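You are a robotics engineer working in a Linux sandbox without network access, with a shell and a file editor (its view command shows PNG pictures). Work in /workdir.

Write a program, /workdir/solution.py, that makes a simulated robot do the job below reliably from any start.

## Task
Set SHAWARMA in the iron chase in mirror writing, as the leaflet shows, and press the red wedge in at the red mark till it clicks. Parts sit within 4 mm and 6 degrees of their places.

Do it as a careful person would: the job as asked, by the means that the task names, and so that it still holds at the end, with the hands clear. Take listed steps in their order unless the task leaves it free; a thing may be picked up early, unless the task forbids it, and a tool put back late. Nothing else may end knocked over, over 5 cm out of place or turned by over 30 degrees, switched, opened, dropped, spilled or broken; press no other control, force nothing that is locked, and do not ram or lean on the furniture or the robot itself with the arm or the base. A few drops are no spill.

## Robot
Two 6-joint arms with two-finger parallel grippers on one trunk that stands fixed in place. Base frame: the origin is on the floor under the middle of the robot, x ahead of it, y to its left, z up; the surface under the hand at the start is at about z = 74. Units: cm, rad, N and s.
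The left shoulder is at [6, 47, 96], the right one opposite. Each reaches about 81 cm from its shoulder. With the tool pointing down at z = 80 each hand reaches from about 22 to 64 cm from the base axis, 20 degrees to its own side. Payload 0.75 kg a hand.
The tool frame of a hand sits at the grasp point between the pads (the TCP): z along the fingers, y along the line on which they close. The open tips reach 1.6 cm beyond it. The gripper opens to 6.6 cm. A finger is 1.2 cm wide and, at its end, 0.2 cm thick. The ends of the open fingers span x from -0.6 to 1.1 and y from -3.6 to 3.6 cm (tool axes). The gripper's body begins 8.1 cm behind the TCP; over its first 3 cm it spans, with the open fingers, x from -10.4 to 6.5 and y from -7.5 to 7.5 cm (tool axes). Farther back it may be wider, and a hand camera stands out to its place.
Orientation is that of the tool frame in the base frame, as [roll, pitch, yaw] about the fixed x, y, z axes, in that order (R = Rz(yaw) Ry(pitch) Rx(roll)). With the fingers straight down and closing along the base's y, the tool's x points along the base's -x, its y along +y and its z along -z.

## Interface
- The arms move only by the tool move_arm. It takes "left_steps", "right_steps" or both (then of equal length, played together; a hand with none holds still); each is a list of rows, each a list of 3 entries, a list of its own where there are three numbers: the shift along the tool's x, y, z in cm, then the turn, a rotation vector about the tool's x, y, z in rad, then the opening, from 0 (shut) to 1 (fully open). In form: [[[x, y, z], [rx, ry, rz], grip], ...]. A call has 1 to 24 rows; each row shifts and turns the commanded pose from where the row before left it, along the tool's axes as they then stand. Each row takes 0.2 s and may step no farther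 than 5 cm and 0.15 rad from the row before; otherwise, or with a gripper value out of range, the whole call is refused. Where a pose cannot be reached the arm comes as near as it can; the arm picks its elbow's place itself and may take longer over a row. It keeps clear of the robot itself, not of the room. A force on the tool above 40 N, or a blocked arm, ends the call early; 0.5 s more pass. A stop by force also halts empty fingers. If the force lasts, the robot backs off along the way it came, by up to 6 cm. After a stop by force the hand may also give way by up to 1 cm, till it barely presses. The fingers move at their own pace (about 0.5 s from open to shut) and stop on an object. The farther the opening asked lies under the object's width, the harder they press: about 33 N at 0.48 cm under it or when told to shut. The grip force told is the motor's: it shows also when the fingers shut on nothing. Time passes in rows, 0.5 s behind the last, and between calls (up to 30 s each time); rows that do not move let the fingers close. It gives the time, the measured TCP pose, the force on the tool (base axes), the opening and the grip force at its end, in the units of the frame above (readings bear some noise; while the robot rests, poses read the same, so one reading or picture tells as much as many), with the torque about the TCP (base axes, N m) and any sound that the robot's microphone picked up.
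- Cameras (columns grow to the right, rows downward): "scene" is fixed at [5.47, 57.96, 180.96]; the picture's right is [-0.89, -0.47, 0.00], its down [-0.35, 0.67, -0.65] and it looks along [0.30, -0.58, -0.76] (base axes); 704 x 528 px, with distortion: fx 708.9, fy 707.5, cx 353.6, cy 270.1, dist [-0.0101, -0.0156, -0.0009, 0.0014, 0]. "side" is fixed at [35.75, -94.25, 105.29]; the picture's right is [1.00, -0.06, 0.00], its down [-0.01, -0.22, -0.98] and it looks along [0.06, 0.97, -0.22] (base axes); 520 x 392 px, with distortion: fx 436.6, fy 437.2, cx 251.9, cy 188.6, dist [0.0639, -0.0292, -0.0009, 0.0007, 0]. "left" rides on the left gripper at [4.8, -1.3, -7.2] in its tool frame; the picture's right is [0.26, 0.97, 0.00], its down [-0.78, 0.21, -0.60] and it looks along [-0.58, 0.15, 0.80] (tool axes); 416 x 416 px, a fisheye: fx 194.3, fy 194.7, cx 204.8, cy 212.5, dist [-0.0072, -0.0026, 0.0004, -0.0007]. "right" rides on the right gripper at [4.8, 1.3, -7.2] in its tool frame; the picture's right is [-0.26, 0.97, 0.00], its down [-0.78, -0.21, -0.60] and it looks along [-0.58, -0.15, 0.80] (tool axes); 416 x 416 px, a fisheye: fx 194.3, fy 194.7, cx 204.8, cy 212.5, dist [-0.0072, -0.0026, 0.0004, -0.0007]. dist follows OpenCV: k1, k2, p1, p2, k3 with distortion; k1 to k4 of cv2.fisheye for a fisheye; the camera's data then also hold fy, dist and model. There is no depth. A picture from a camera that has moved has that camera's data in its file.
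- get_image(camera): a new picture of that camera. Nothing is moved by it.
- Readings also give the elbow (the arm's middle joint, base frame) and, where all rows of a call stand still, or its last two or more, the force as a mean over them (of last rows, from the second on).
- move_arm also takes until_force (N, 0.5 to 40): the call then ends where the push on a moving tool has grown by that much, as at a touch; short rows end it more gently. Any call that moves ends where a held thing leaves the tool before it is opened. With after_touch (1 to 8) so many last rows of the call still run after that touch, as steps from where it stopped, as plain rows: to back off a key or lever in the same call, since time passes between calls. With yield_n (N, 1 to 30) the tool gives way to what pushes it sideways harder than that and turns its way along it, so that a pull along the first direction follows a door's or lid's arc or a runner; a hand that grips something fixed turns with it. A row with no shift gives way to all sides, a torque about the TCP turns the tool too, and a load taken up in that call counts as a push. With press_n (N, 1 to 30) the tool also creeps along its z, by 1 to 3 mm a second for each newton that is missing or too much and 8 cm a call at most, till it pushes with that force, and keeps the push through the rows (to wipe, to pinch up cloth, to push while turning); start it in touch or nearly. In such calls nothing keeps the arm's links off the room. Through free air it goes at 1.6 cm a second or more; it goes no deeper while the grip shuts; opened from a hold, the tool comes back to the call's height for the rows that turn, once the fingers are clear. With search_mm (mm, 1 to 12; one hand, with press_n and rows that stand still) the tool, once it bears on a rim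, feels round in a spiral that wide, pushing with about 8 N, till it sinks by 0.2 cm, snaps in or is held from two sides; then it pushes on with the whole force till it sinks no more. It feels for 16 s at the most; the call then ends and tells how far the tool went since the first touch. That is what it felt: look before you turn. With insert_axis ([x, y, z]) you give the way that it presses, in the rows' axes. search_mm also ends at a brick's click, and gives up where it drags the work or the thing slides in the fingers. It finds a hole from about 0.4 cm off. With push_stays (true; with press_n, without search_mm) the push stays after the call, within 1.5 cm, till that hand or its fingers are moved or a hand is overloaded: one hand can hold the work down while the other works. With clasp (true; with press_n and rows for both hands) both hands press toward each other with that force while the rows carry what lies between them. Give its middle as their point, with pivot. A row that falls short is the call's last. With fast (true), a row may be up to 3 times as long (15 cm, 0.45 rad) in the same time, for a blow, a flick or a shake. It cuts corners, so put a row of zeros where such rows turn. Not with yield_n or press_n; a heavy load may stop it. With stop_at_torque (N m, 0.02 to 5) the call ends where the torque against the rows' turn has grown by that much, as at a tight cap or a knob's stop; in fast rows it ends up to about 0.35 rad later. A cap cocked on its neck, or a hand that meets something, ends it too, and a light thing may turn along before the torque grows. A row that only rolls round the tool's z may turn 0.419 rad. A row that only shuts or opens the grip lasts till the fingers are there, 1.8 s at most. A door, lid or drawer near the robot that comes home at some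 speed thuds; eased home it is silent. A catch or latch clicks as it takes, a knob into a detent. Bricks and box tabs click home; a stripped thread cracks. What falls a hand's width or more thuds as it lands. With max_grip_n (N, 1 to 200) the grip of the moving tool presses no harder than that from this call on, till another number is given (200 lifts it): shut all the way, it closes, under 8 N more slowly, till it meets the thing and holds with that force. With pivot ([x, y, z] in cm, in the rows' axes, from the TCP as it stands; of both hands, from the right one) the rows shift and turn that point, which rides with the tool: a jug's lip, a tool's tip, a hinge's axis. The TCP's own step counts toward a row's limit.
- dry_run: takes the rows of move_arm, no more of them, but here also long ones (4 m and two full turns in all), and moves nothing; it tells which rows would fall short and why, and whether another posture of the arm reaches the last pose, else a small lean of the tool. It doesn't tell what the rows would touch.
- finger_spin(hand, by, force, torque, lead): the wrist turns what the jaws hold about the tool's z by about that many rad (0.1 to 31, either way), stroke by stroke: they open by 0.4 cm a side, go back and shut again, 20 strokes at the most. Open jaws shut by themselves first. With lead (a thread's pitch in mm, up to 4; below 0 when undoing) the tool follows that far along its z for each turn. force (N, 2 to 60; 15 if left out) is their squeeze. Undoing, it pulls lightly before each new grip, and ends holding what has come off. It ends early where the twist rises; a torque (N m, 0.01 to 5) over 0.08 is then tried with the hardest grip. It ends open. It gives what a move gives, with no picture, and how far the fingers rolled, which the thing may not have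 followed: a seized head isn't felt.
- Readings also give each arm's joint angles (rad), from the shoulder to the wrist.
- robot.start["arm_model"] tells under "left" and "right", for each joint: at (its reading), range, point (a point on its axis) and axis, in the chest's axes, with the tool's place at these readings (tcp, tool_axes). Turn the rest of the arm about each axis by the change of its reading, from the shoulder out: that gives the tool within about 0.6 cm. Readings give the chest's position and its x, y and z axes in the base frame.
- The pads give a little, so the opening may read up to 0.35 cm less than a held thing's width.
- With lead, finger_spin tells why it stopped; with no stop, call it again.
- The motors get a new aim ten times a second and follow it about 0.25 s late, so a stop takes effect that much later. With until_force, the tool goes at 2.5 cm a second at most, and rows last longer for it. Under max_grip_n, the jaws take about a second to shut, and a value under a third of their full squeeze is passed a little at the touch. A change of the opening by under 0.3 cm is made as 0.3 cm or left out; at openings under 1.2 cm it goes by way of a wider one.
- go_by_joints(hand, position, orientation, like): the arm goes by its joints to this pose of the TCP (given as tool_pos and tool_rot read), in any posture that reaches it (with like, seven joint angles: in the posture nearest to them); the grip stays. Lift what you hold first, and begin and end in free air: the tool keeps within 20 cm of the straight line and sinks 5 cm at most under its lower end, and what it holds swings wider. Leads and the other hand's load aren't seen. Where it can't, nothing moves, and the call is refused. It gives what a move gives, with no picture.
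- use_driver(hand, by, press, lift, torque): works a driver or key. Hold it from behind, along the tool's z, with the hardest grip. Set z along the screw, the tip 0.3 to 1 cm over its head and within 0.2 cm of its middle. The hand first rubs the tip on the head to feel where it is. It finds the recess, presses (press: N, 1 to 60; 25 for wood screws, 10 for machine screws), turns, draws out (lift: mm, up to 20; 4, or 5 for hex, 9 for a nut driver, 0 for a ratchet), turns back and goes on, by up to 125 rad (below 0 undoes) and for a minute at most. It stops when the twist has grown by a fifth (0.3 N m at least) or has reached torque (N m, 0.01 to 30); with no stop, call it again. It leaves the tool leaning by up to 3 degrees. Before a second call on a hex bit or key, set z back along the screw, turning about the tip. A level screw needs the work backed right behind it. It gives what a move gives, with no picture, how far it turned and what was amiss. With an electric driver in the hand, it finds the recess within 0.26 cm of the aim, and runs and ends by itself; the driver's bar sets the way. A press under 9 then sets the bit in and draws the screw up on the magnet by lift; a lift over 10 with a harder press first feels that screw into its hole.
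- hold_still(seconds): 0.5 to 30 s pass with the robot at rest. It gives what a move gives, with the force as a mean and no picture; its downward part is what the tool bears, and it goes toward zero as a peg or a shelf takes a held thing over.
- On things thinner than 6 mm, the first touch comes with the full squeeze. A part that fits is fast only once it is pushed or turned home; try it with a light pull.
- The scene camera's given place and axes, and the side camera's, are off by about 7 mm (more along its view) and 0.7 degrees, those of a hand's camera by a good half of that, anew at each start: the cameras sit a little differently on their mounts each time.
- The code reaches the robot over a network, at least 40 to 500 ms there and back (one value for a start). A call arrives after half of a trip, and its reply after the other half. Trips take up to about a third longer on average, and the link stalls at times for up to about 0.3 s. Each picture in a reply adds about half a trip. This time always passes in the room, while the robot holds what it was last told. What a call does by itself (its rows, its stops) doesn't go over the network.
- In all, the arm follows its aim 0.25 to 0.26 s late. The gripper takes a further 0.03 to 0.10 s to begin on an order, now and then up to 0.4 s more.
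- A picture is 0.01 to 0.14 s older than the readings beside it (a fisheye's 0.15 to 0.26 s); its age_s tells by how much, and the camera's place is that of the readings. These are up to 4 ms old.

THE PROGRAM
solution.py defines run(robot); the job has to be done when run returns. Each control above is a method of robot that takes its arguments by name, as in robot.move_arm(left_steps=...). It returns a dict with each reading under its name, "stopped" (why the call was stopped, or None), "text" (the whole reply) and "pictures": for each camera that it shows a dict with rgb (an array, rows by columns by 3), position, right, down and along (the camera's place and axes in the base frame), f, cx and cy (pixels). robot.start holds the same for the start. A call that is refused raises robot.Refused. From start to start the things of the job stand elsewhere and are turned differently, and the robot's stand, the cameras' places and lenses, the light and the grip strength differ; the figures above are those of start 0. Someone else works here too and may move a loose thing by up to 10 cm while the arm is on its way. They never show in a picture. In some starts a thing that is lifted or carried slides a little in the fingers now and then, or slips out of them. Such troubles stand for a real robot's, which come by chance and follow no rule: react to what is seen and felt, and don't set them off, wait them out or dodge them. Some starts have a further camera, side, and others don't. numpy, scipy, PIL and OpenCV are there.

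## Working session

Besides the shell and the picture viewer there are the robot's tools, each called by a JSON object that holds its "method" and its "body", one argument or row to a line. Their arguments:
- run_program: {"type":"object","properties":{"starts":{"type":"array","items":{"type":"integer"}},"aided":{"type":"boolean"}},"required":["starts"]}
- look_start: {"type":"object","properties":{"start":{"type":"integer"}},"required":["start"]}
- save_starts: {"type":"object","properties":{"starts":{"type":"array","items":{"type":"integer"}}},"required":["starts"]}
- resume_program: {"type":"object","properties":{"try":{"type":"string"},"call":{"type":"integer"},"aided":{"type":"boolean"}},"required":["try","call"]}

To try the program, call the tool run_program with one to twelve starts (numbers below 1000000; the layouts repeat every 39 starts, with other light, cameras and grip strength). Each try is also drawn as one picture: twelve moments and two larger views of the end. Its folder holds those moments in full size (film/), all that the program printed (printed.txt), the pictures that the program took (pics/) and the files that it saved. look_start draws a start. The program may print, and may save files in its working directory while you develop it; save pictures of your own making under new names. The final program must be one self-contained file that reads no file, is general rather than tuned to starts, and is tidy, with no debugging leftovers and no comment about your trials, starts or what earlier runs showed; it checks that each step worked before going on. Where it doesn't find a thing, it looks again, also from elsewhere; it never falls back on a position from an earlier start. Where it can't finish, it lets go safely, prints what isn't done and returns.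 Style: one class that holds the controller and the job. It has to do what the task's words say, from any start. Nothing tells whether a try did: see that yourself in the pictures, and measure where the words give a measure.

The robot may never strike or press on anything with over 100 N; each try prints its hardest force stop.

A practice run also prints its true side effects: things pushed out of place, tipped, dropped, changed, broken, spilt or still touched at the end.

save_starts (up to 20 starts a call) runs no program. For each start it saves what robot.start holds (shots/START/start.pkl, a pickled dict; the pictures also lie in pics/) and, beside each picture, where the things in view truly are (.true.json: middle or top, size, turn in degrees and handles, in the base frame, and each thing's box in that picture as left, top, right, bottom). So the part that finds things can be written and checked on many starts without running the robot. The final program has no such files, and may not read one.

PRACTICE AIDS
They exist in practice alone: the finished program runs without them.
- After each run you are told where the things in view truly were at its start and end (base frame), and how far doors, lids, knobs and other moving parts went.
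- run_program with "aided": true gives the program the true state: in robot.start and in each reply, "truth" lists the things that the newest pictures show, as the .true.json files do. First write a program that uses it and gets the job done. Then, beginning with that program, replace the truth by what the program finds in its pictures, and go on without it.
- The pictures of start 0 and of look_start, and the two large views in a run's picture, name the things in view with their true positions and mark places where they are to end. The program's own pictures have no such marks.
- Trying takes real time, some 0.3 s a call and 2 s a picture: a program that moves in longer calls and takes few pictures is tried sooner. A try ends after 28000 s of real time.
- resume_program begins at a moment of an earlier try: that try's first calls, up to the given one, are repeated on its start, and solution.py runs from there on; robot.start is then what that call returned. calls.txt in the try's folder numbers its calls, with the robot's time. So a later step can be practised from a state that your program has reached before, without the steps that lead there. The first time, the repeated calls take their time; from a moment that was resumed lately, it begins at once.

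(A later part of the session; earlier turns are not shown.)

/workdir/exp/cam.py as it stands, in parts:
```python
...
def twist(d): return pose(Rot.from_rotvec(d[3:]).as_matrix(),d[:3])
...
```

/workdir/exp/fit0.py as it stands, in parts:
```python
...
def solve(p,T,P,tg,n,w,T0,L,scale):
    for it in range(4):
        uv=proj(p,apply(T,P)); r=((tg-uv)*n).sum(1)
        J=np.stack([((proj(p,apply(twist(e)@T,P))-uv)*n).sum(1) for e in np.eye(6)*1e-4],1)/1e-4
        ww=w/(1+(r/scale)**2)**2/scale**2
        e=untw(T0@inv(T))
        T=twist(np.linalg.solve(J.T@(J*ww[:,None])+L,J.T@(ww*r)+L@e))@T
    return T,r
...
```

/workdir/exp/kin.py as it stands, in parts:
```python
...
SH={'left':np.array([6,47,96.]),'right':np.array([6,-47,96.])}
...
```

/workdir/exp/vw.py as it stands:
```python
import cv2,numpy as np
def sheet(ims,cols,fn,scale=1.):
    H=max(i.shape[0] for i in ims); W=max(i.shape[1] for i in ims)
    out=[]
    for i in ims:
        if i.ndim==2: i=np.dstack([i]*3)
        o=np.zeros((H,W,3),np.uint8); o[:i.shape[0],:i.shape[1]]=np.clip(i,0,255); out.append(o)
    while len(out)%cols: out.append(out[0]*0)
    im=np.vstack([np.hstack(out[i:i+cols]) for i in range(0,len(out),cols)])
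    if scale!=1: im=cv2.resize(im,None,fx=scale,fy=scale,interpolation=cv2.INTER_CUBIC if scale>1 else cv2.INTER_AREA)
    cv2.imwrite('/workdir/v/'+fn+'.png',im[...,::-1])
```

View /workdir/v/s.png

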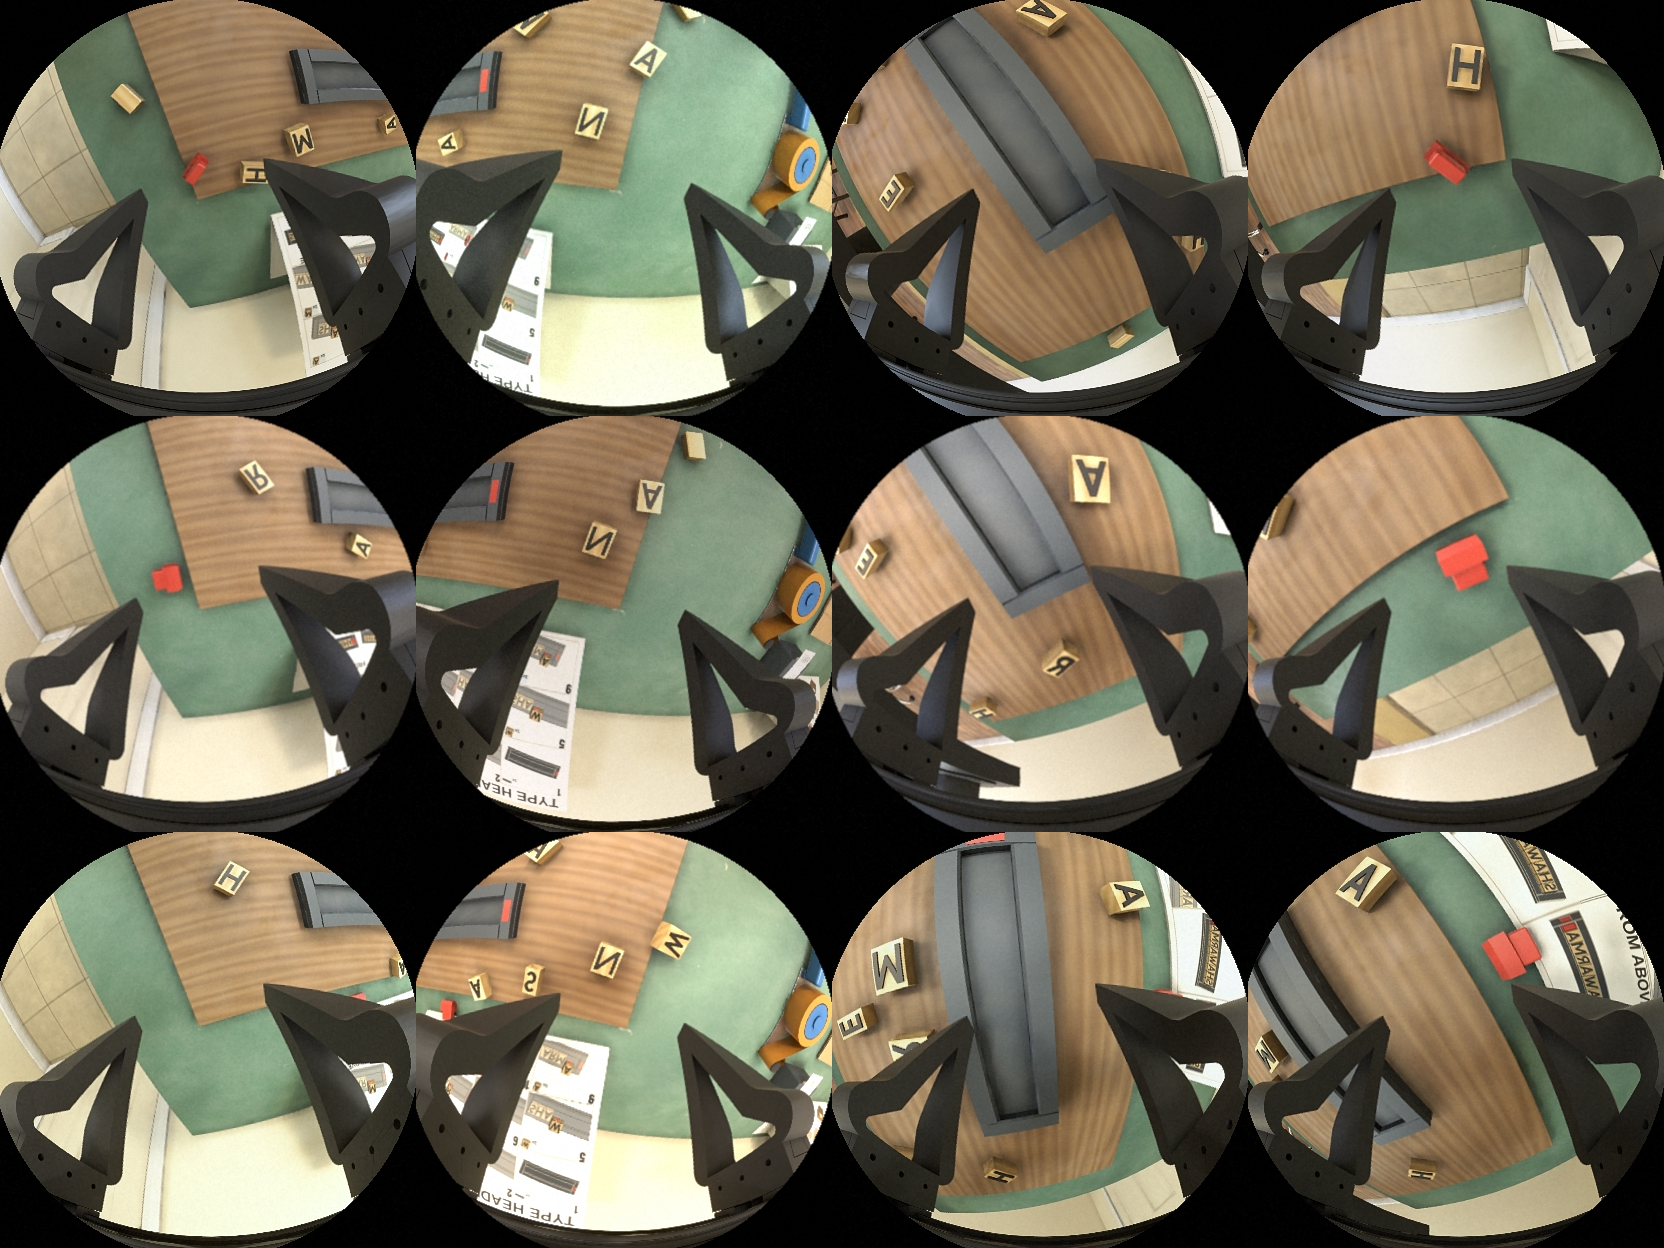

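```bash
mkdir -p /workdir/src /workdir/t; cd /workdir; cat > src/1_geo.py <<'E'
"""Sets SHAWARMA in the iron chase and locks it with the red wedge.

Places are in the kit's frame (cm, rad): its origin lies on the board under the middle of the chase,
y runs along the channel toward the red mark, and z is up. Each hand picture is fitted to the edges of
board and chase, which also teaches each arm how its true pose differs from its readings.
"""
from functools import lru_cache
from itertools import product
from types import SimpleNamespace as Record

import cv2
import numpy as np
from scipy.optimize import least_squares
from scipy.spatial import ConvexHull
from scipy.spatial.transform import Rotation

WORD = "SHAWARMA"
WEDGE, BLANK = "wedge", "blank"
WIDTH = {"S": 2.0, "H": 2.4, "A": 2.6, "W": 3.4, "R": 2.2, "M": 3.0, "E": 1.8, "N": 2.8, WEDGE: 1.6}
LENGTH, BODY, RELIEF = 3.6, 2.15, 0.15
KNOB, WEDGE_TOP = (1.15, 2.64), 3.8
BOARD = np.array([[-20.0, -31.0, -1.2], [14.0, 31.0, 0.0]])
CHASE = np.array([[-3.73, -13.09, 0.0], [3.73, 13.09, 2.23]])
CHANNEL = np.array([[-1.88, -11.37, 1.05], [1.88, 11.37, 2.3]])
MARK = np.array([[-1.43, 11.70, 2.22], [1.43, 12.78, 2.24]])
TABLE, FLOOR, RIM = BOARD[0, 2], CHANNEL[0, 2], CHANNEL[1, 2]
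TABLE_HEIGHT = 74.0

UPPER_ARM, FOREARM, HAND = np.array([5.955, 0.0, 30.0]), 30.0, 19.974
JOINT_RANGE = np.array([[-3.05, -1.81, 0.04, -3.05, -1.83, -3.05], [3.05, 1.22, 3.10, 3.05, 2.19, 3.05]])
FINGER = ([[0.82, 0, 1.6], [0.82, 0.2, 1.6], [-0.15, 0, 1.6], [-0.15, 0.2, 1.6],
           [-2.7, 0.7, -5.4], [-2.7, 2.6, -5.4], [2, 2.6, -4], [2, 0.55, -4]],
          [[x, y, z] for x, z in ((2, -4), (2.75, -4.4), (2.95, -5), (2.4, -6.2), (-2.7, -5.4)) for y in (0.6, 2.9)])
X, Y, Z = np.eye(3)


# Poses and kinematics

def turn(axis, angle):
    """Rotations about coordinate axis 0, 1 or 2."""
    i, j = (axis + 1) % 3, (axis + 2) % 3
    R = np.zeros(np.shape(angle) + (3, 3))
    R[..., axis, axis] = 1
    R[..., i, i] = R[..., j, j] = np.cos(angle)
    R[..., j, i], R[..., i, j] = np.sin(angle), -np.sin(angle)
    return R


def pose(R=np.eye(3), p=(0, 0, 0)):
    T = np.zeros(np.broadcast_shapes(R.shape[:-2], np.shape(p)[:-1]) + (4, 4))
    T[..., :3, :3], T[..., :3, 3], T[..., 3, 3] = R, p, 1
    return T


def shift(p):
    return pose(p=p)


def inverse(T):
    R = np.swapaxes(T[..., :3, :3], -1, -2)
    return pose(R, -(R @ T[..., :3, 3:])[..., 0])


def carry(T, points):
    """Points (n by 3) under one pose or a stack of poses."""
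    return np.asarray(points) @ np.swapaxes(T[..., :3, :3], -1, -2) + T[..., None, :3, 3]


def from_twist(twist):
    return pose(Rotation.from_rotvec(twist[3:]).as_matrix(), twist[:3])


def twist_between(A, B):
    """Shift and rotation vector, in the axes of A, that lead to B."""
    D = inverse(A) @ B
    return np.r_[D[:3, 3], Rotation.from_matrix(D[:3, :3]).as_rotvec()]


def norm(v):
    return np.linalg.norm(v, axis=-1)


def unit(v):
    return v / (norm(v)[..., None] + 1e-12)


def corners(box):
    return np.array(list(product(*np.transpose(box))), float)


def heading(v):
    return np.arctan2(v[..., 1], v[..., 0])


def links(q):
    """The tool's pose from the shoulder, and each joint's axis and a point on it."""
    waist = turn(2, q[0])
    upper = waist @ turn(1, q[1])
    fore = upper @ turn(1, q[2] - np.pi / 2) @ turn(0, q[3])
    R = fore @ turn(1, q[4]) @ turn(0, q[5]) @ turn(1, np.pi / 2)
    elbow = upper @ UPPER_ARM
    wrist = elbow + FOREARM * fore[:, 0]
    axes = np.array([Z, waist[:, 1], waist[:, 1], fore[:, 0], fore[:, 1], R[:, 2]])
    return pose(R, wrist + HAND * R[:, 2]), axes, np.array([0 * Z, 0 * Z, elbow, wrist, wrist, wrist])


def levers(q):
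    """How the tool point moves with each joint (6 by 3)."""
    tool, axes, points = links(q)
    return np.cross(axes, tool[:3, 3] - points)


def solve_joints(T):
    """Joint angles for tool poses given from the shoulder; the arm is straight where it falls short."""
    wrist = T[..., :3, 3] - HAND * T[..., :3, 2]
    reach, upper = norm(wrist), norm(UPPER_ARM)
    rise = np.arcsin(wrist[..., 2] / reach)
    at_shoulder = np.arccos(np.clip((upper ** 2 + reach ** 2 - FOREARM ** 2) / (2 * upper * reach), -1, 1))
    dip = np.arccos(np.clip((FOREARM ** 2 + reach ** 2 - upper ** 2) / (2 * FOREARM * reach), -1, 1)) - rise
    shoulder = np.arctan2(UPPER_ARM[0], UPPER_ARM[2]) - rise - at_shoulder
    M = turn(1, -dip) @ turn(2, -heading(wrist)) @ T[..., :3, :3] @ turn(1, -np.pi / 2)
    return np.stack([heading(wrist), shoulder, dip - shoulder + np.pi / 2, np.arctan2(M[..., 1, 0], -M[..., 2, 0]),
                     np.arccos(np.clip(M[..., 0, 0], -1, 1)), np.arctan2(M[..., 0, 1], M[..., 0, 2])], -1)
E
cat > t/g1.py <<'E'
import pickle
exec(open('src/1_geo.py').read()); exec(open('exp/vw.py').read())
G=pickle.load(open('exp/glyphs.pkl','rb'))
ims=[]
for L,m in G.items():
    g=m[...,1]; w=WIDTH[L.upper()]
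    xs=(np.arange(220)-109.5)/50
    inn=(abs(xs)[None]<w/2-.08)&(abs(xs)[:,None]<1.65)
    lo,hi=np.percentile(g[inn],8),np.percentile(g[inn],85)
    big=cv2.resize(np.where(inn,g,hi),None,fx=4,fy=4,interpolation=cv2.INTER_CUBIC)
    cs,_=cv2.findContours((big<(lo+hi)/2).astype(np.uint8),cv2.RETR_LIST,cv2.CHAIN_APPROX_NONE)
    im=cv2.resize(m,None,fx=2,fy=2).astype(np.uint8)
    for c in cs:
        a=cv2.approxPolyDP(c,6,True)[:,0]; P=np.c_[(a[:,0]-439.5)/200,-(a[:,1]-439.5)/200]
        if L in 'sren': print(L,np.round(P,2).tolist())
        cv2.polylines(im,[(a/2).astype(np.int32)],True,(255,0,0))
    ims.append(im)
sheet(ims,4,'s')
E
python t/g1.py
```

```text
s [[-0.16, 1.39], [-0.52, 1.21], [-0.63, 1.07], [-0.64, 0.93], [-0.35, 0.73], [-0.09, 0.89], [0.12, 0.86], [0.23, 0.71], [0.25, 0.45], [0.09, 0.23], [-0.29, 0.14], [-0.57, -0.05], [-0.73, -0.35], [-0.77, -0.69], [-0.71, -0.97], [-0.5, -1.26], [-0.22, -1.42], [0.01, -1.45], [0.38, -1.32], [0.53, -1.18], [0.59, -1.02], [0.31, -0.83], [0.24, -0.84], [0.07, -0.99], [-0.16, -0.95], [-0.29, -0.72], [-0.27, -0.47], [-0.15, -0.31], [0.24, -0.21], [0.53, -0.0], [0.69, 0.29], [0.73, 0.61], [0.64, 0.93], [0.43, 1.21], [0.14, 1.37]]
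r [[-0.27, 0.84], [-0.09, 0.93], [0.36, 0.91], [0.42, 0.77], [0.4, 0.23], [0.21, 0.19], [-0.19, 0.23], [-0.29, 0.34], [-0.37, 0.53], [-0.35, 0.71]]
r [[-0.37, 1.37], [-0.65, 1.12], [-0.8, 0.76], [-0.81, 0.46], [-0.71, 0.12], [-0.33, -0.29], [-0.78, -1.38], [-0.71, -1.43], [-0.35, -1.41], [0.13, -0.39], [0.3, -0.33], [0.42, -0.39], [0.47, -1.44], [0.85, -1.47], [0.9, -1.39], [0.89, 1.37], [0.81, 1.43], [0.18, 1.45]]
e [[-0.51, 1.38], [-0.58, 1.27], [-0.54, 0.95], [0.1, 0.88], [0.19, 0.81], [0.19, 0.26], [0.1, 0.21], [-0.41, 0.16], [-0.45, -0.13], [-0.38, -0.27], [0.19, -0.36], [0.21, -0.82], [0.19, -0.94], [0.13, -0.99], [-0.55, -1.06], [-0.57, -1.41], [-0.42, -1.47], [0.63, -1.48], [0.69, -1.4], [0.68, 1.32], [0.53, 1.4]]
n [[1.06, 1.42], [0.74, 1.45], [0.58, 1.36], [-0.23, 0.16], [-0.7, -0.39], [-0.75, -0.34], [-0.79, -0.1], [-0.82, 1.35], [-0.91, 1.44], [-1.11, 1.44], [-1.21, 1.39], [-1.24, 1.27], [-1.23, -1.29], [-1.18, -1.38], [-0.87, -1.4], [-0.73, -1.33], [0.03, -0.21], [0.53, 0.35], [0.58, 0.31], [0.62, 0.05], [0.66, -1.35], [0.76, -1.41], [1.07, -1.37], [1.11, -1.26], [1.1, 1.32]]
```

View /workdir/v/s.png

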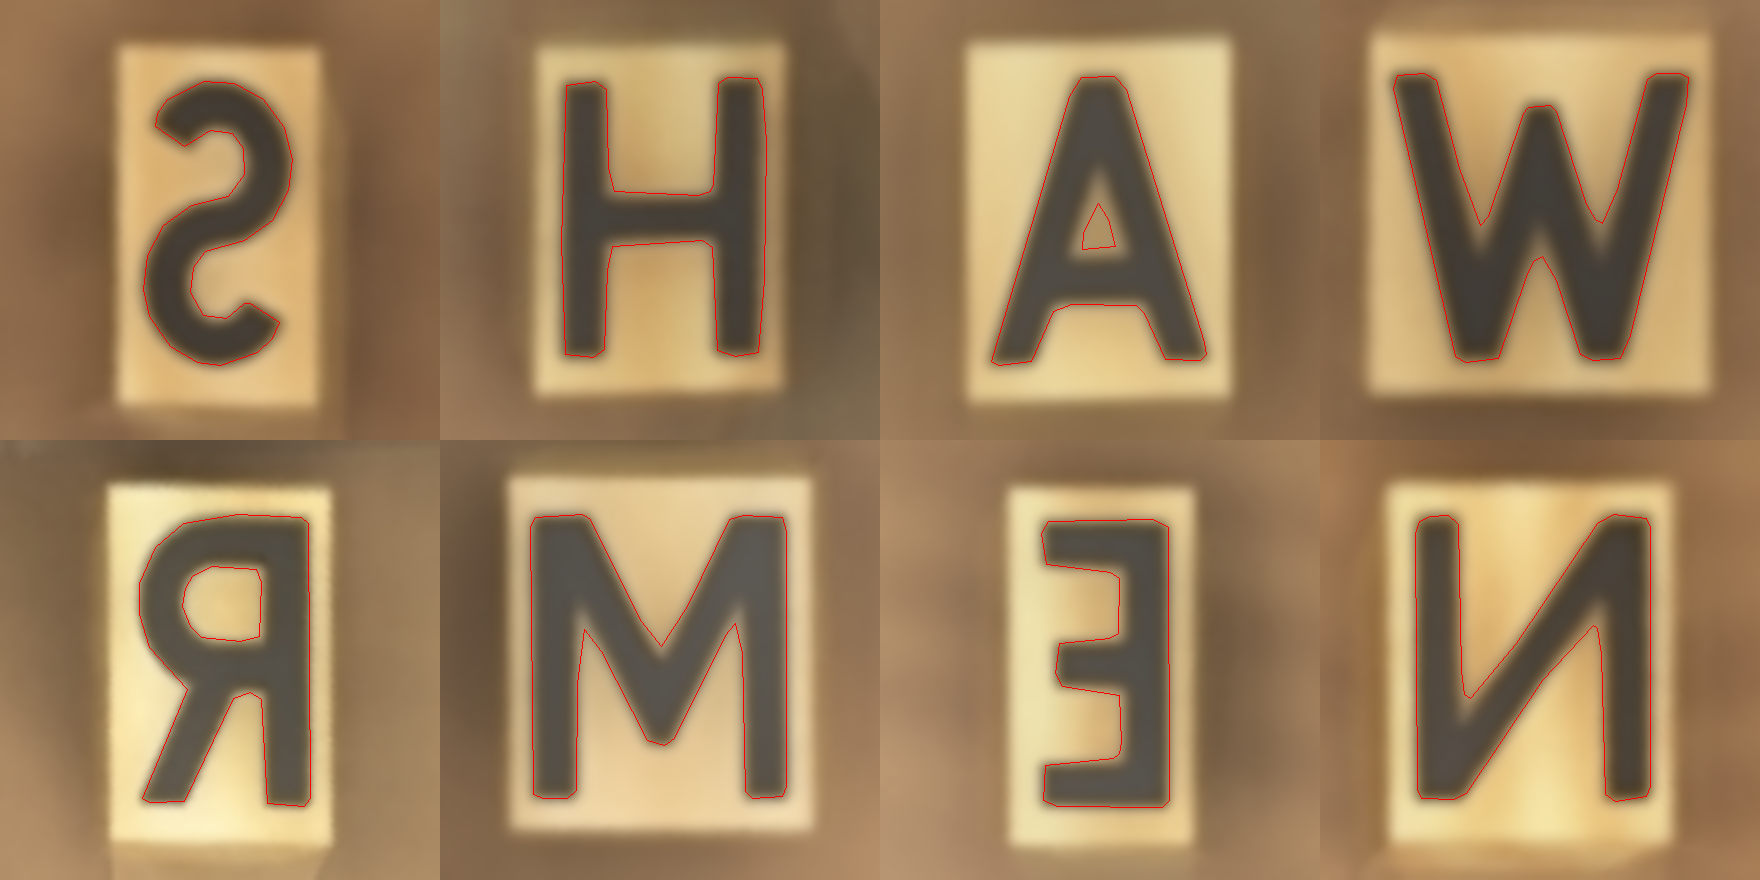

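```bash
cd /workdir; cat > src/2_see.py <<'E'


# Shapes. An edge sample holds its point, its direction, the normals of the faces that meet there and
# its tint: weights on the log colours by which the inside exceeds the outside.

DARK, PALE, WARM = (-0.6, -0.9, -0.3), (0.6, 1.2, 0.3), (2.5, -2.5, 0.0)
GREY, RED = (-2.0, 0.0, 2.0), (1.8, -1.8, 0.0)
HALF_S = [(-0.38, 0.98), (-0.25, 1.1), (0, 1.17), (0.3, 1.05), (0.47, 0.8), (0.5, 0.5), (0.38, 0.2), (0.15, 0.04)]
STROKES = {
    "S": [HALF_S + [(-x, -y) for x, y in HALF_S[::-1]]],
    "H": [[(-0.78, -1.4), (-0.78, 1.4)], [(0.78, -1.4), (0.78, 1.4)], [(-0.78, 0), (0.78, 0)]],
    "A": [[(-0.87, -1.4), (0, 1.4), (0.87, -1.4)], [(-0.6, -0.6), (0.6, -0.6)]],
    "W": [[(-1.28, 1.4), (-0.6, -1.35), (0, 0.93), (0.6, -1.35), (1.28, 1.4)]],
    "R": [[(0.65, -1.4), (0.65, 1.4)], [(-0.03, -0.1), (-0.6, -1.4)],
          [(0.65, 1.18), (0, 1.18), (-0.33, 1.08), (-0.54, 0.84), (-0.6, 0.56), (-0.54, 0.28), (-0.33, 0.04),
           (0, -0.06), (0.65, -0.06)]],
    "M": [[(-1.05, -1.4), (-1.05, 1.4), (0, -0.68), (1.05, 1.4), (1.05, -1.4)]],
    "E": [[(0.42, -1.4), (0.42, 1.4)], [(0.4, 1.18), (-0.43, 1.18)], [(0.4, 0), (-0.3, 0)],
          [(0.4, -1.18), (-0.43, -1.18)]],
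    "N": [[(-0.95, 1.4), (-0.95, -1.4), (0.95, 1.4), (0.95, -1.4)]],
}
FACE_SCALE = 50


def solid(vertices, step, tint):
    """A convex solid: its vertices, its planes and samples of its edges."""
    vertices = np.array(vertices, float)
    planes = np.unique(ConvexHull(vertices).equations.round(5) + 0.0, axis=0)
    touching = abs(vertices @ planes[:, :3].T + planes[:, 3]) < 1e-3
    edges = []
    for i, j in zip(*np.triu_indices(len(planes), 1)):
        ends = vertices[touching[:, i] & touching[:, j]]
        if len(ends) == 2:
            first, second = planes[i, :3], planes[j, :3]
            points = np.linspace(*ends, 2 * max(1, int(norm(ends[1] - ends[0]) / step)) + 1)[1::2]
            edges += [[point, unit(np.cross(first, second)), first, second, tint] for point in points]
    return Record(vertices=vertices, planes=[planes], edges=np.array(edges))


def union(*solids):
    return Record(vertices=np.vstack([s.vertices for s in solids]), planes=sum((s.planes for s in solids), []),
                  edges=np.vstack([s.edges for s in solids]))


@lru_cache
def kit_shape():
    return union(solid(corners(BOARD), 1.0, WARM), solid(corners(CHASE), 0.45, GREY), solid(corners(MARK), 0.5, RED))


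@lru_cache
def type_face(letter):
    """A picture of a block's face that is 1 on the mirrored letter."""
    face = np.zeros((4 * FACE_SCALE + 1,) * 2, np.uint8)
    for stroke in STROKES[letter]:
        cv2.polylines(face, [np.int32(np.round((np.array(stroke) + 2) * FACE_SCALE))], False, 1, int(0.44 * FACE_SCALE))
    face[abs(np.arange(len(face)) / FACE_SCALE - 2) > 1.4] = 0
    return face


@lru_cache
def face_pattern(letter, step):
    """Points on a block's face, their brightness as a unit vector, and the middle of the letter."""
    half = np.array([WIDTH[letter], LENGTH]) / 2 - 0.1
    points = np.array(list(product(*(np.linspace(-h, h, int(2 * h / step) + 1) for h in half))))
    ink = sample(cv2.GaussianBlur(np.float32(type_face(letter)), None, 0.6 * step * FACE_SCALE), (points + 2) * FACE_SCALE)
    points = np.c_[points, np.full(len(points), (BODY + RELIEF) / 2)]
    return points, unit(ink.mean() - ink), ink @ points / ink.sum()


def half_size(kind):
    """Half the size of a part's body. A part's frame lies in the middle of it, y along its length."""
    return np.array([WIDTH.get(kind, 2.3), LENGTH, BODY]) / 2


@lru_cache
def part_shape(kind):
    half = half_size(kind)
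    if kind == WEDGE:
        body = [[side * x, y, z] for side in (-1, 1) for y in (-half[1], half[1])
                for x, z in ((0.35, -half[2]), (half[0], 0.1), (half[0], half[2]))]
        knob = [[-KNOB[0] / 2, -KNOB[1] / 2, half[2] - 0.3], [KNOB[0] / 2, KNOB[1] / 2, WEDGE_TOP - half[2]]]
        return union(solid(body, 0.25, RED), solid(corners(knob), 0.25, RED))
    shape = solid(corners([-half, half]), 0.3, WARM)
    rim = [[p, np.cross(Z, a + b), Z, -Z, PALE] for p, _, a, b, _ in shape.edges if max(a[2], b[2]) > 0.9]
    if kind != BLANK:
        slope = np.gradient(cv2.GaussianBlur(np.float32(type_face(kind)), None, 3))
        for contour in cv2.findContours(type_face(kind), cv2.RETR_LIST, cv2.CHAIN_APPROX_NONE)[0]:
            for u, v in contour[::9, 0]:
                out = -unit(np.array([slope[1][v, u], slope[0][v, u], 0]))
                foot = np.array([u / FACE_SCALE - 2, v / FACE_SCALE - 2, half[2]])
                rim += [[foot + RELIEF * Z, np.cross(Z, out), Z, out, DARK], [foot, np.cross(Z, out), out, -Z, DARK]]
    shape.edges = np.vstack([shape.edges, rim])
    return shape


def finger_shape(opening):
    """The four long edges of the fingers that the hand's camera sees against the room."""
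    edges = []
    for side in (-1, 1):
        for ends in ([[1.422, 1.432, -1.246], [0.894, 0.360, 1.315]], [[-0.368, 0.065, 0.957], [-2.398, 0.628, -4.607]]):
            a, b = (np.array(ends) + Y * opening / 2) * [1, side, 1]
            edges += [[point, side * unit(b - a), -Z, Z, DARK] for point in np.linspace(a, b, 18)]
    return Record(planes=[], edges=np.array(edges))


def outline(shape, eye):
    """Points, directions and tints of the edges that show from the eye."""
    point, along, first, second, tint = shape.edges.transpose(1, 0, 2)
    ray = eye - point
    front = (ray * first).sum(1) > 0
    shown = front != ((ray * second).sum(1) > 0)
    for planes in shape.planes:
        rate = ray @ planes[:, :3].T + 1e-9
        crossing = -(point @ planes[:, :3].T + planes[:, 3] + 0.02) / rate
        shown &= np.where(rate < 0, crossing, 0).max(1) >= np.where(rate > 0, crossing, 1).min(1)
    return point[shown], np.where(front[:, None], along, -along)[shown], tint[shown]


# Pictures

def make_view(picture):
    axes = Rotation.from_matrix(np.c_[picture["right"], picture["down"], picture["along"]]).as_matrix()
    view = Record(image=np.float32(picture["rgb"]), pose=pose(axes, picture["position"]), dist=picture["dist"],
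                  focal=np.array([picture["f"], picture["fy"]]), centre=np.array([picture["cx"], picture["cy"]]))
    rows, columns = np.indices(view.image.shape[:2])
    inside = np.hypot(columns - view.centre[0], rows - view.centre[1]) < 0.485 * len(rows)
    view.clear = np.float32(inside & (rows < 0.875 * len(rows)))
    return view


def project(view, points):
    local = (points - view.pose[:3, 3]) @ view.pose[:3, :3]
    radius = np.hypot(local[..., 0], local[..., 1]) + 1e-9
    angle = np.arctan2(radius, local[..., 2])
    bent = angle * np.polyval([*view.dist[3::-1], 1], np.minimum(angle, 1.4) ** 2)
    return local[..., :2] * (bent / radius)[..., None] * view.focal + view.centre


def sample(image, pixels):
    grid = np.float32(pixels).reshape(len(pixels), -1, 2)
    return cv2.remap(image, grid, None, cv2.INTER_LINEAR).reshape(np.shape(pixels)[:-1] + image.shape[2:])


def shows(view, points):
    return sample(view.clear, project(view, points)) > 0.99


def cover(view, vertices):
    """Marks what a convex solid hides in a view."""
    shares = np.linspace(0, 1, 5)[:, None, None, None]
    points = (shares * vertices[:, None] + (1 - shares) * vertices).reshape(-1, 3)
    hull = cv2.convexHull(np.int32(project(view, points).round()))
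    cv2.fillConvexPoly(view.clear, hull, 0)
    cv2.polylines(view.clear, [hull], True, 0, 6)


def from_above(view, height, middle, radius, scale):
    """A level plane as the view shows it: colours, where they are valid, and the points."""
    steps = np.arange(-int(radius * scale), int(radius * scale) + 1) / scale
    x, y = np.meshgrid(middle[0] + steps, middle[1] + steps)
    points = np.dstack([x, y, np.full_like(x, height)])
    pixels = project(view, points)
    return sample(view.image, pixels), sample(view.clear, pixels) > 0.99, points


def hues(colours):
    """Log ratios of red to green and of green to blue."""
    logs = np.log(colours + 4)
    return logs[..., 0] - logs[..., 1], logs[..., 1] - logs[..., 2]


def find_edges(view, points, along, tint, reach):
    """For each edge point the best edge across it in the picture: pixel, normal and weight."""
    pixels = project(view, points)
    tangent = unit(project(view, points + 0.01 * along) - pixels)
    normal = tangent[:, ::-1] * [-1, 1]
    steps = np.arange(-reach - 4, reach + 5)
    lines = pixels[:, None] + normal[:, None] * steps[:, None]
    profile = sum(sample(view.image, lines + k * tangent[:, None]) for k in (-1, 0, 1)) / 3
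    inner, outer = (profile[:, 1:-7] + profile[:, 2:-6]) / 2, (profile[:, 6:-2] + profile[:, 7:-1]) / 2
    slope = norm(profile[:, 4:-2] - profile[:, 2:-4])
    before, here, after = slope[:, :-2], slope[:, 1:-1], slope[:, 2:]
    fitting = np.clip(2 * (np.log((inner + 6) / (outer + 6)) * tint[:, None]).sum(2) - 0.7, 0, 1)
    score = fitting * here / (20 + (inner + outer).mean(2) / 2) * (here >= before) * (here > after)
    score *= np.exp(-0.5 * (steps[4:-4] / reach) ** 2) * sample(view.clear, lines[:, 4:-4])
    best = np.arange(len(points)), score.argmax(1)
    fine = 0.5 * (before - after)[best] / ((before - 2 * here + after)[best] - 1e-6)
    offset = steps[4:-4][best[1]] + np.clip(fine, -0.5, 0.5)
    return pixels + normal * offset[:, None], normal, np.clip(score[best] / 0.15, 0, 1) * (score[best] > 0.03)


def align(views, shape, guess, spread, reaches):
    """Fits a shape's pose to the edges in the views. Spread is the guess's covariance, in its own axes."""
    prior = np.linalg.inv(spread)
    fit = Record(pose=guess, weight=prior, found=0, support=0.0)
    for reach in reaches:
        tolerance, matches = 0.3 + 0.3 * reach, []
        for view in views:
            points, along, tint = outline(shape, (inverse(fit.pose) @ view.pose)[:3, 3])
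            seen = shows(view, carry(fit.pose, points)) if len(points) else []
            if np.any(seen):
                matches.append((view, points[seen], *find_edges(
                    view, carry(fit.pose, points[seen]), along[seen] @ fit.pose[:3, :3].T, tint[seen], reach)))
        for _ in range(3):
            fit.weight, pull, hits = prior, prior @ twist_between(fit.pose, guess), [False]
            for view, points, pixels, normal, weight in matches:
                nudged = carry(fit.pose, points + 1e-3 * np.array([0 * X, X, Y, Z])[:, None])
                miss = ((pixels - project(view, nudged)) * normal).sum(2)
                slope = (miss[0] - miss[1:]).T / 1e-3
                J = np.c_[slope, np.cross(points, slope)]
                trust = weight / (tolerance + miss[0] ** 2 / tolerance) ** 2
                fit.weight, pull = fit.weight + J.T @ (J * trust[:, None]), pull + J.T @ (trust * miss[0])
                hits += list((weight > 0.2) & (abs(miss[0]) < 1.2))
            fit.pose = fit.pose @ from_twist(np.linalg.solve(fit.weight, pull))
            fit.found, fit.support = sum(hits), np.mean(hits)
    return fit


def spread_of(*sigmas):
    return np.diag(np.square(sigmas))


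def match_plan(evidence, points, plan, yaws):
    """The level pose at which a plan of weighted rectangles agrees best with the evidence, and how well."""
    step = points[0, 1, 0] - points[0, 0, 0]
    size = int(max(norm(np.abs(box).max(0)) for box, _ in plan) / step) + 1
    padded = np.pad(np.float32(evidence), size)
    results = []
    for yaw in yaws:
        template = np.zeros((2 * size + 1,) * 2, np.float32)
        for box, weight in plan:
            outline_ = corners(box)[[0, 1, 3, 2]] @ turn(2, yaw)[:2, :2].T / step + size
            cv2.fillConvexPoly(template, np.int32(outline_.round()), weight)
        _, score, _, (u, v) = cv2.minMaxLoc(cv2.matchTemplate(padded, template, cv2.TM_CCORR))
        results.append((pose(turn(2, yaw), points[v, u]), score / abs(template).sum()))
    return max(results, key=lambda result: result[1])


def locate_kit(view):
    """The kit's rough pose in the frame of the view's pose, from the brown board round the grey chase."""
    colours, valid, points = from_above(view, TABLE_HEIGHT - TABLE, view.pose[:2, 3], 60, 2)
    brown = np.clip((hues(colours)[0] - 0.12) / 0.08, -1, 1) * valid
    plan = [(BOARD[:, :2] + [[-3], [3]], -1), (BOARD[:, :2], 0.5), (CHASE[:, :2], -2)]
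    return match_plan(brown, points, plan, np.arange(-0.7, 0.71, 0.05))


def locate_leaflet(view):
    """The pose of the middle of the leaflet's lower edge, where green table turns into white paper."""
    colours, valid, points = from_above(view, TABLE, (25, 0), 45, 3)
    u, v = hues(colours)
    paper = np.clip((u - 0.35 * v + 0.12) / 0.06, -1, 1) * (u < 0.12) * valid * (points[..., 0] > BOARD[1, 0])
    plan = [(np.array([[-2, -23], [3, 23]]), -1), (np.array([[0, -21], [3, 21]]), 0.7)]
    return match_plan(paper, points, plan, np.arange(-0.3, 0.31, 0.025))


# Parts

def within(box, points, margin=0.0):
    """Whether points lie over a box."""
    return ((points[..., :2] > box[0, :2] - margin) & (points[..., :2] < box[1, :2] + margin)).all(-1)


def ground(point):
    """The height of what a part over this point would stand on."""
    return next((top for box, top in ((CHANNEL, FLOOR), (CHASE, RIM), (BOARD, 0.0)) if within(box, point)), TABLE)


def settled(kind, T):
    """The nearest pose in which the part lies flat on what is under it."""
    axis = abs(T[2, :3]).argmax()
    up = T[:3, axis] * np.sign(T[2, axis])
    R = Rotation.from_rotvec(unit(np.cross(up, Z)) * np.arccos(min(up[2], 1))).as_matrix() @ T[:3, :3]
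    return pose(R, [*T[:2, 3], ground(T[:3, 3]) - (part_shape(kind).vertices @ R[2]).min()])


def likeness(view, letter, T):
    """How much the picture of a block's face is like its letter, from -1 to 1."""
    points, pattern, _ = face_pattern(letter, 0.12)
    points = carry(T, points)
    seen = shows(view, points)
    if seen.mean() < 0.75 or unit(view.pose[:3, 3] - points[0]) @ T[:3, 2] < 0.2:
        return 0.0
    light = sample(view.image, project(view, points[seen]))[:, 1]
    return unit(light - light.mean()) @ unit(pattern[seen] - pattern[seen].mean())


@lru_cache
def resting_turns():
    """Turns in which a block may lie: flat, leaning or on its side."""
    circle = lambda count: np.arange(count) * 2 * np.pi / count
    return np.array([turn(2, way) @ turn(1, tilt) @ turn(2, spin)
                     for tilt, ways, spins in ((0, 1, 36), (0.5, 6, 24), (np.pi / 2, 24, 4))
                     for way in circle(ways) for spin in circle(spins)])


def ink_spots(colours, valid, points):
    """The middles of dark strokes on bright wood."""
    green = cv2.GaussianBlur(colours[..., 1], None, 0.7)
    disc = cv2.getStructuringElement(cv2.MORPH_ELLIPSE, (13, 13))
    around = cv2.morphologyEx(green, cv2.MORPH_CLOSE, disc)
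    u, v = hues(colours)
    wood = cv2.blur(np.float32((v > 0.15) & (u > -0.04) | (green > 235)), (13, 13))
    ink = np.clip((0.72 - green / (around + 1)) * 5, 0, 1) * valid * (wood > 0.12) * (u < 0.4)
    density = cv2.GaussianBlur(np.float32(ink), None, 8)
    spots = []
    for row, column in np.argwhere((density == cv2.dilate(density, np.ones((21, 21)))) & (density > 0.13)):
        window = np.s_[max(row - 28, 0):row + 29, max(column - 28, 0):column + 29]
        spot = points[row, column]
        for _ in range(2):
            weight = ink[window] * (norm(points[window] - spot) < 2.1)
            spot = np.tensordot(weight, points[window]) / weight.sum()
        spots.append(spot)
    return spots


def read_letter(view, spot):
    """The block whose letter shows in the direction of the spot, or None."""
    eye, turns = view.pose[:3, 3], resting_turns()
    scale = view.focal[0] / norm(spot - eye)
    green = cv2.GaussianBlur(view.image[..., 1], None, 0.1 * scale)
    pixels = project(view, spot + 0.01 * np.array([0 * X, X, Y, Z]))
    heights = np.select([turns[:, 2, 2] > 0.99, turns[:, 2, 2] > 0.5], [ground(spot) + BODY, 1.8], ground(spot) + 1.2)
    depths = (eye[2] - heights) / (eye[2] - spot[2])
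    warps = np.float32(turns.transpose(0, 2, 1) @ (pixels[1:] - pixels[0]) / 0.01 / depths[:, None, None])
    facing = turns[:, :, 2] @ unit(eye - spot) > 0.25
    guesses = []
    for letter in STROKES:
        points, pattern, middle = face_pattern(letter, 0.25)
        light = sample(green, np.float32(points - middle) @ warps + np.float32(pixels[0]))
        scores = unit(light - light.mean(1, keepdims=True)) @ pattern * facing
        for tilt in np.unique(turns[:, 2, 2].round(2)):
            i = np.argmax(scores * (turns[:, 2, 2].round(2) == tilt))
            guesses.append((scores[i] + 0.04 * (tilt == 1), letter,
                            pose(turns[i], eye + depths[i] * (spot - eye)) @ shift(-middle)))
    guesses.sort(key=lambda guess: -guess[0])
    best = None
    for score, letter, guess in guesses[:5]:
        if score > max(0.45, guesses[0][0] - 0.15):
            reaches = int(0.3 * scale) + 2, int(0.15 * scale) + 2, 2
            T = align([view], part_shape(letter), guess, spread_of(0.6, 0.6, 0.6, 0.15, 0.15, 0.15), reaches).pose
            score = likeness(view, letter, T) + 0.02 * (T[2, 2] > 0.99)
            if score > (best.score if best else 0.75):
                best = Record(kind=letter, pose=T, score=score)
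    return best
E
cat > t/c1.py <<'E'
import pickle,time,sys
exec(open('src/1_geo.py').read()); exec(open('src/2_see.py').read()); exec(open('exp/vw.py').read())
np.set_printoptions(precision=3,suppress=True,linewidth=200)
SG={'left':np.array([-1,1,1,-1,1,-1.]),'right':np.ones(6)}; SH={'left':np.array([6,47,96.]),'right':np.array([6,-47,96.])}
F,MO=pickle.load(open('exp/mounts.pkl','rb'))
def tool_pose(a,q): return a.base@links(q+a.offset+a.sag*levers(q)[:,2])[0]@a.tool
def run(s,h,P,DRIFT,keep):
    a=None; out=[]
    P=[p for p in P if p['cam']==h and p['tag'] not in('body','fingers')]
    for p in P:
        r=p['r']; R=pose(Rotation.from_euler('xyz',r[h+'_tool_rot']).as_matrix(),r[h+'_tool_pos']); q=solve_joints(shift(-SH[h])@R)
        v=make_view(p); o=r[h+'_opening']
        if a is None:
            M=inverse(R)@v.pose; v.pose=M
            A=np.block([[M[:3,:3],np.cross(np.eye(3),M[:3,3])@M[:3,:3]],[np.zeros((3,3)),M[:3,:3]]])
            f=align([v],finger_shape(o),pose(),A@spread_of(.25,.25,.6,.006,.006,.006)@A.T,(20,14,10,6,4,3,2)); M=inverse(f.pose)@M
            if keep: print(s,h,'mount',f.support,twist_between(M,MO[s,h]))
        v.pose=M
        for sd in(-1,1):
            for H in FINGER: cover(v,(np.array(H)+Y*o/2)*[1,sd,1])
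        if a is None:
            v.pose=R@M; K,sc=locate_kit(v)
            if keep: print('   kit',K[:3,3],heading(K[:3,0]),sc)
            a=Record(base=inverse(K)@shift(SH[h]),offset=np.zeros(6),sag=np.zeros(6),tool=pose(),cov=spread_of(3,3,.6,.02,.02,.06,*[.035]*6,*[3e-4]*6,.15,.15,.15,.01,.01,.01),q=q)
        a.cov+=DRIFT*min(1,.1+norm(q-a.q)); a.q=q
        lev=levers(q)[:,2]; T,ax,pt=links(q+a.offset+a.sag*lev); T=a.base@T@a.tool; ax=ax@a.base[:3,:3].T; pt=carry(a.base,pt)
        Jq=np.c_[np.cross(pt,ax),ax].T; Rt=T[:3,:3]
        H=np.c_[np.eye(6),Jq,Jq*lev,np.block([[Rt,np.cross(np.eye(3),T[:3,3])@Rt],[np.zeros((3,3)),Rt]])]
        S=H@a.cov@H.T; v.pose=T@M
        f=align([v],kit_shape(),pose(),S,(24,16,10,6,3,2) if len(out)<4 else (12,6,3,2))
        G=a.cov@H.T@np.linalg.inv(S); d=G@twist_between(f.pose,pose()); a.cov-=G@(S-np.linalg.inv(f.weight))@G.T
        a.offset=a.offset+d[6:12]; a.sag=a.sag+d[12:18]; a.tool=a.tool@from_twist(d[18:]); a.base=from_twist(d[:6])@a.base
        U=inverse(f.pose)@T; a.base=U@inverse(tool_pose(a,q))@a.base
        v.pose=U@M; v.truth=p['truth']; v.tag=p['tag']; v.s=s; v.h=h
        out.append(np.r_[U[:3,3]-T[:3,3],twist_between(T,U)[3:],f.found,f.support])
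        if keep: VV.append(v)
    if keep: print('   base',inverse(a.base)[:3,3]+SH[h],[t['centre'] for t in P[0]['truth'] if 'chase' in t['name']],a.offset,'\n   ',np.array(out)[:,6].astype(int),np.array(out)[:,7].min())
    return out[5:]
VV=[]
D={s:pickle.load(open(f'runs/006_start{s}/data.pkl','rb'))['pics'] for s in (9,27,37,38,0,34)}
for i,(dj,dt,dr) in enumerate(((0,.03,.002),(0,.015,.001),(.0005,.015,.001),(0,.005,.0003))):
    t=time.time()
    o=np.vstack([run(s,h,D[s],spread_of(*[0]*6,*[dj]*6,*[0]*6,dt,dt,dt,dr,dr,dr),i==0) for s in D for h in SH]); o=o[o[:,6]>60]
    print(dj,dt,dr,len(o),1.48*np.median(abs(o),0),np.percentile(abs(o),97,axis=0),time.time()-t)
for v in VV: v.image=np.uint8(v.image); v.clear=np.uint8(v.clear)
pickle.dump(VV,open('t/views.pkl','wb'))
E
python t/c1.py
```

```text
9 left mount 0.958904109589041 [-0.006 -0.007  0.03   0.     0.001  0.001]
   kit [38.677 -2.511 75.2  ] 6.661338147750939e-16 0.34432566
   base [44.823 -3.553 73.657] [[38.5, -3.0, 76.3]] [ 0.033 -0.062  0.007  0.025 -0.019  0.067] 
    [ 0  0 86  0 96 68 44 44  7  0 13  0  0  0  0  4  0 44  0 34  1  0  0  0  0  0 30  0  0  4  0] 0.0
9 right mount 0.9452054794520548 [-0.032  0.022  0.005  0.003  0.003 -0.   ]
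   kit [39.518 -3.548 75.2  ] 6.661338147750939e-16 0.33254334
   base [39.813 -6.926 76.247] [[38.5, -3.0, 76.3]] [-0.016  0.007  0.014 -0.029  0.034 -0.048] 
    [ 0  0 28  4  0  0  0  0  0  4 17  0  0 26  0  0  3  0  0  0  0  1  0  0  0  0  0 21  2  6 24] 0.0
27 left mount 0.9315068493150684 [-0.012  0.053 -0.017  0.006  0.002  0.002]
   kit [27.499 40.899 75.2  ] 0.7000000000000013 0.19864881
   base [-7.079e+49  5.797e+49 -2.017e+50] [[43.5, 2.0, 76.3]] [-0.002 -0.012 -0.011 -0.028  0.027 -0.007] 
    [ 8  3  2  3  1  1  0  1  2  5 10 19  0  4  1  0  0  0  0  2  3  7  0  4  0  2  8  0  2  2  4  5 10  4  5  0  0] 0.0
27 right mount 0.958904109589041 [-0.029 -0.015  0.007 -0.001  0.003  0.001]
   kit [42.321  1.069 75.2  ] 0.10000000000000075 0.32518914
   base [41.919 -2.392 75.69 ] [[43.5, 2.0, 76.3]] [ 0.045  0.026  0.035  0.046  0.011 -0.013] 
    [ 2 15  9  0  0  0  0  0  5 11  8  4 10 18  0  1 13  1  0  0  0  4  0  0  0  0  0 10] 0.0
37 left mount 0.9863013698630136 [-0.007 -0.015 -0.009 -0.001  0.001  0.001]
   kit [48.182 -3.922 75.2  ] 6.661338147750939e-16 0.32249424
   base [125.625  35.511  95.054] [[48.5, -3.0, 76.3]] [ 0.051 -0.028 -0.062  0.102  0.005  0.099] 
    [ 0 75 71  1 50  3  0 58  1 15  2  0  0  3  0  4 15 63 11  0  0 51  0  0  0  0  0 41 60  4  1  0  0  0] 0.0
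37 right mount 0.9863013698630136 [-0.017  0.042 -0.043  0.004  0.003  0.002]
   kit [50.279 -2.864 75.2  ] -0.04999999999999938 0.24601097
   base [71.173  3.913 72.311] [[48.5, -3.0, 76.3]] [ 0.016  0.022 -0.048  0.008 -0.036  0.018] 
    [14  1 76  0  0  0 24  0  0  1  1  5 19  0  1  0 10  0  0  0  0 28  0  0 31  0  0 12  1  0  0] 0.0
38 left mount 0.958904109589041 [-0.036 -0.013  0.015 -0.001  0.005  0.001]
   kit [44.041 -8.289 75.2  ] 6.661338147750939e-16 0.2635879
   base [39.859 -5.509 76.04 ] [[43.5, -8.0, 76.3]] [ 0.031 -0.064 -0.023 -0.061  0.111  0.029] 
    [ 0 15  9 12 50  3  5 61  2  0 20 25  4  0  0  0  0  0 39  0  0  0  0 26 62  0  0  0  0  0  1] 0.0
38 right mount 0.8904109589041096 [ 0.007 -0.016  0.006 -0.002 -0.001 -0.   ]
   kit [45.72  -7.807 75.2  ] -0.09999999999999942 0.2621101
   base [29.82  -1.487 84.276] [[43.5, -8.0, 76.3]] [-0.013 -0.018 -0.041  0.012  0.031  0.008] 
    [ 0 28  6  0  0  0  0  1  0  4  8 34 39  4  1  0  0  1  0  0 12 11  0  0 29  0  2  3 14  0  0  1  0  0] 0.0
0 left mount 0.9726027397260274 [-0.051  0.021 -0.011  0.003  0.005 -0.   ]
   kit [53.642 -7.421 75.2  ] 6.661338147750939e-16 0.2913808
   base [53.72  -8.284 75.322] [[53.5, -8.0, 76.3]] [ 0.051 -0.066  0.033 -0.017  0.014  0.083] 
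    [ 2 89 63  0  0 62  1 16  0  0  0  2  0  0  0 71  8  0  0  0  0 25  0  0  7] 0.0
0 right mount 0.9863013698630136 [-0.007  0.003 -0.014  0.     0.001 -0.   ]
   kit [ 55.6   -11.198  75.2  ] -0.04999999999999938 0.2659286Traceback (most recent call last):
  File "/workdir/t/c1.py", line 43, in <module>
    o=np.vstack([run(s,h,D[s],spread_of(*[0]*6,*[dj]*6,*[0]*6,dt,dt,dt,dr,dr,dr),i==0) for s in D for h in SH]); o=o[o[:,6]>60]
                 ~~~^^^^^^^^^^^^^^^^^^^^^^^^^^^^^^^^^^^^^^^^^^^^^^^^^^^^^^^^^^^^^^^^^^
  File "/workdir/t/c1.py", line 35, in run
    out.append(np.r_[U[:3,3]-T[:3,3],twist_between(T,U)[3:],f.found,f.support])
                                     ~~~~~~~~~~~~~^^^^^
  File "<string>", line 76, in twist_between
  File "scipy/spatial/transform/_rotation.pyx", line 1143, in scipy.spatial.transform._rotation.Rotation.from_matrix
ValueError: Non-positive determinant (left-handed or null coordinate frame) in rotation matrix 0: [[ 0.  0. -0.]
 [ 0.  0. -0.]
 [-0. -0.  0.]].
```

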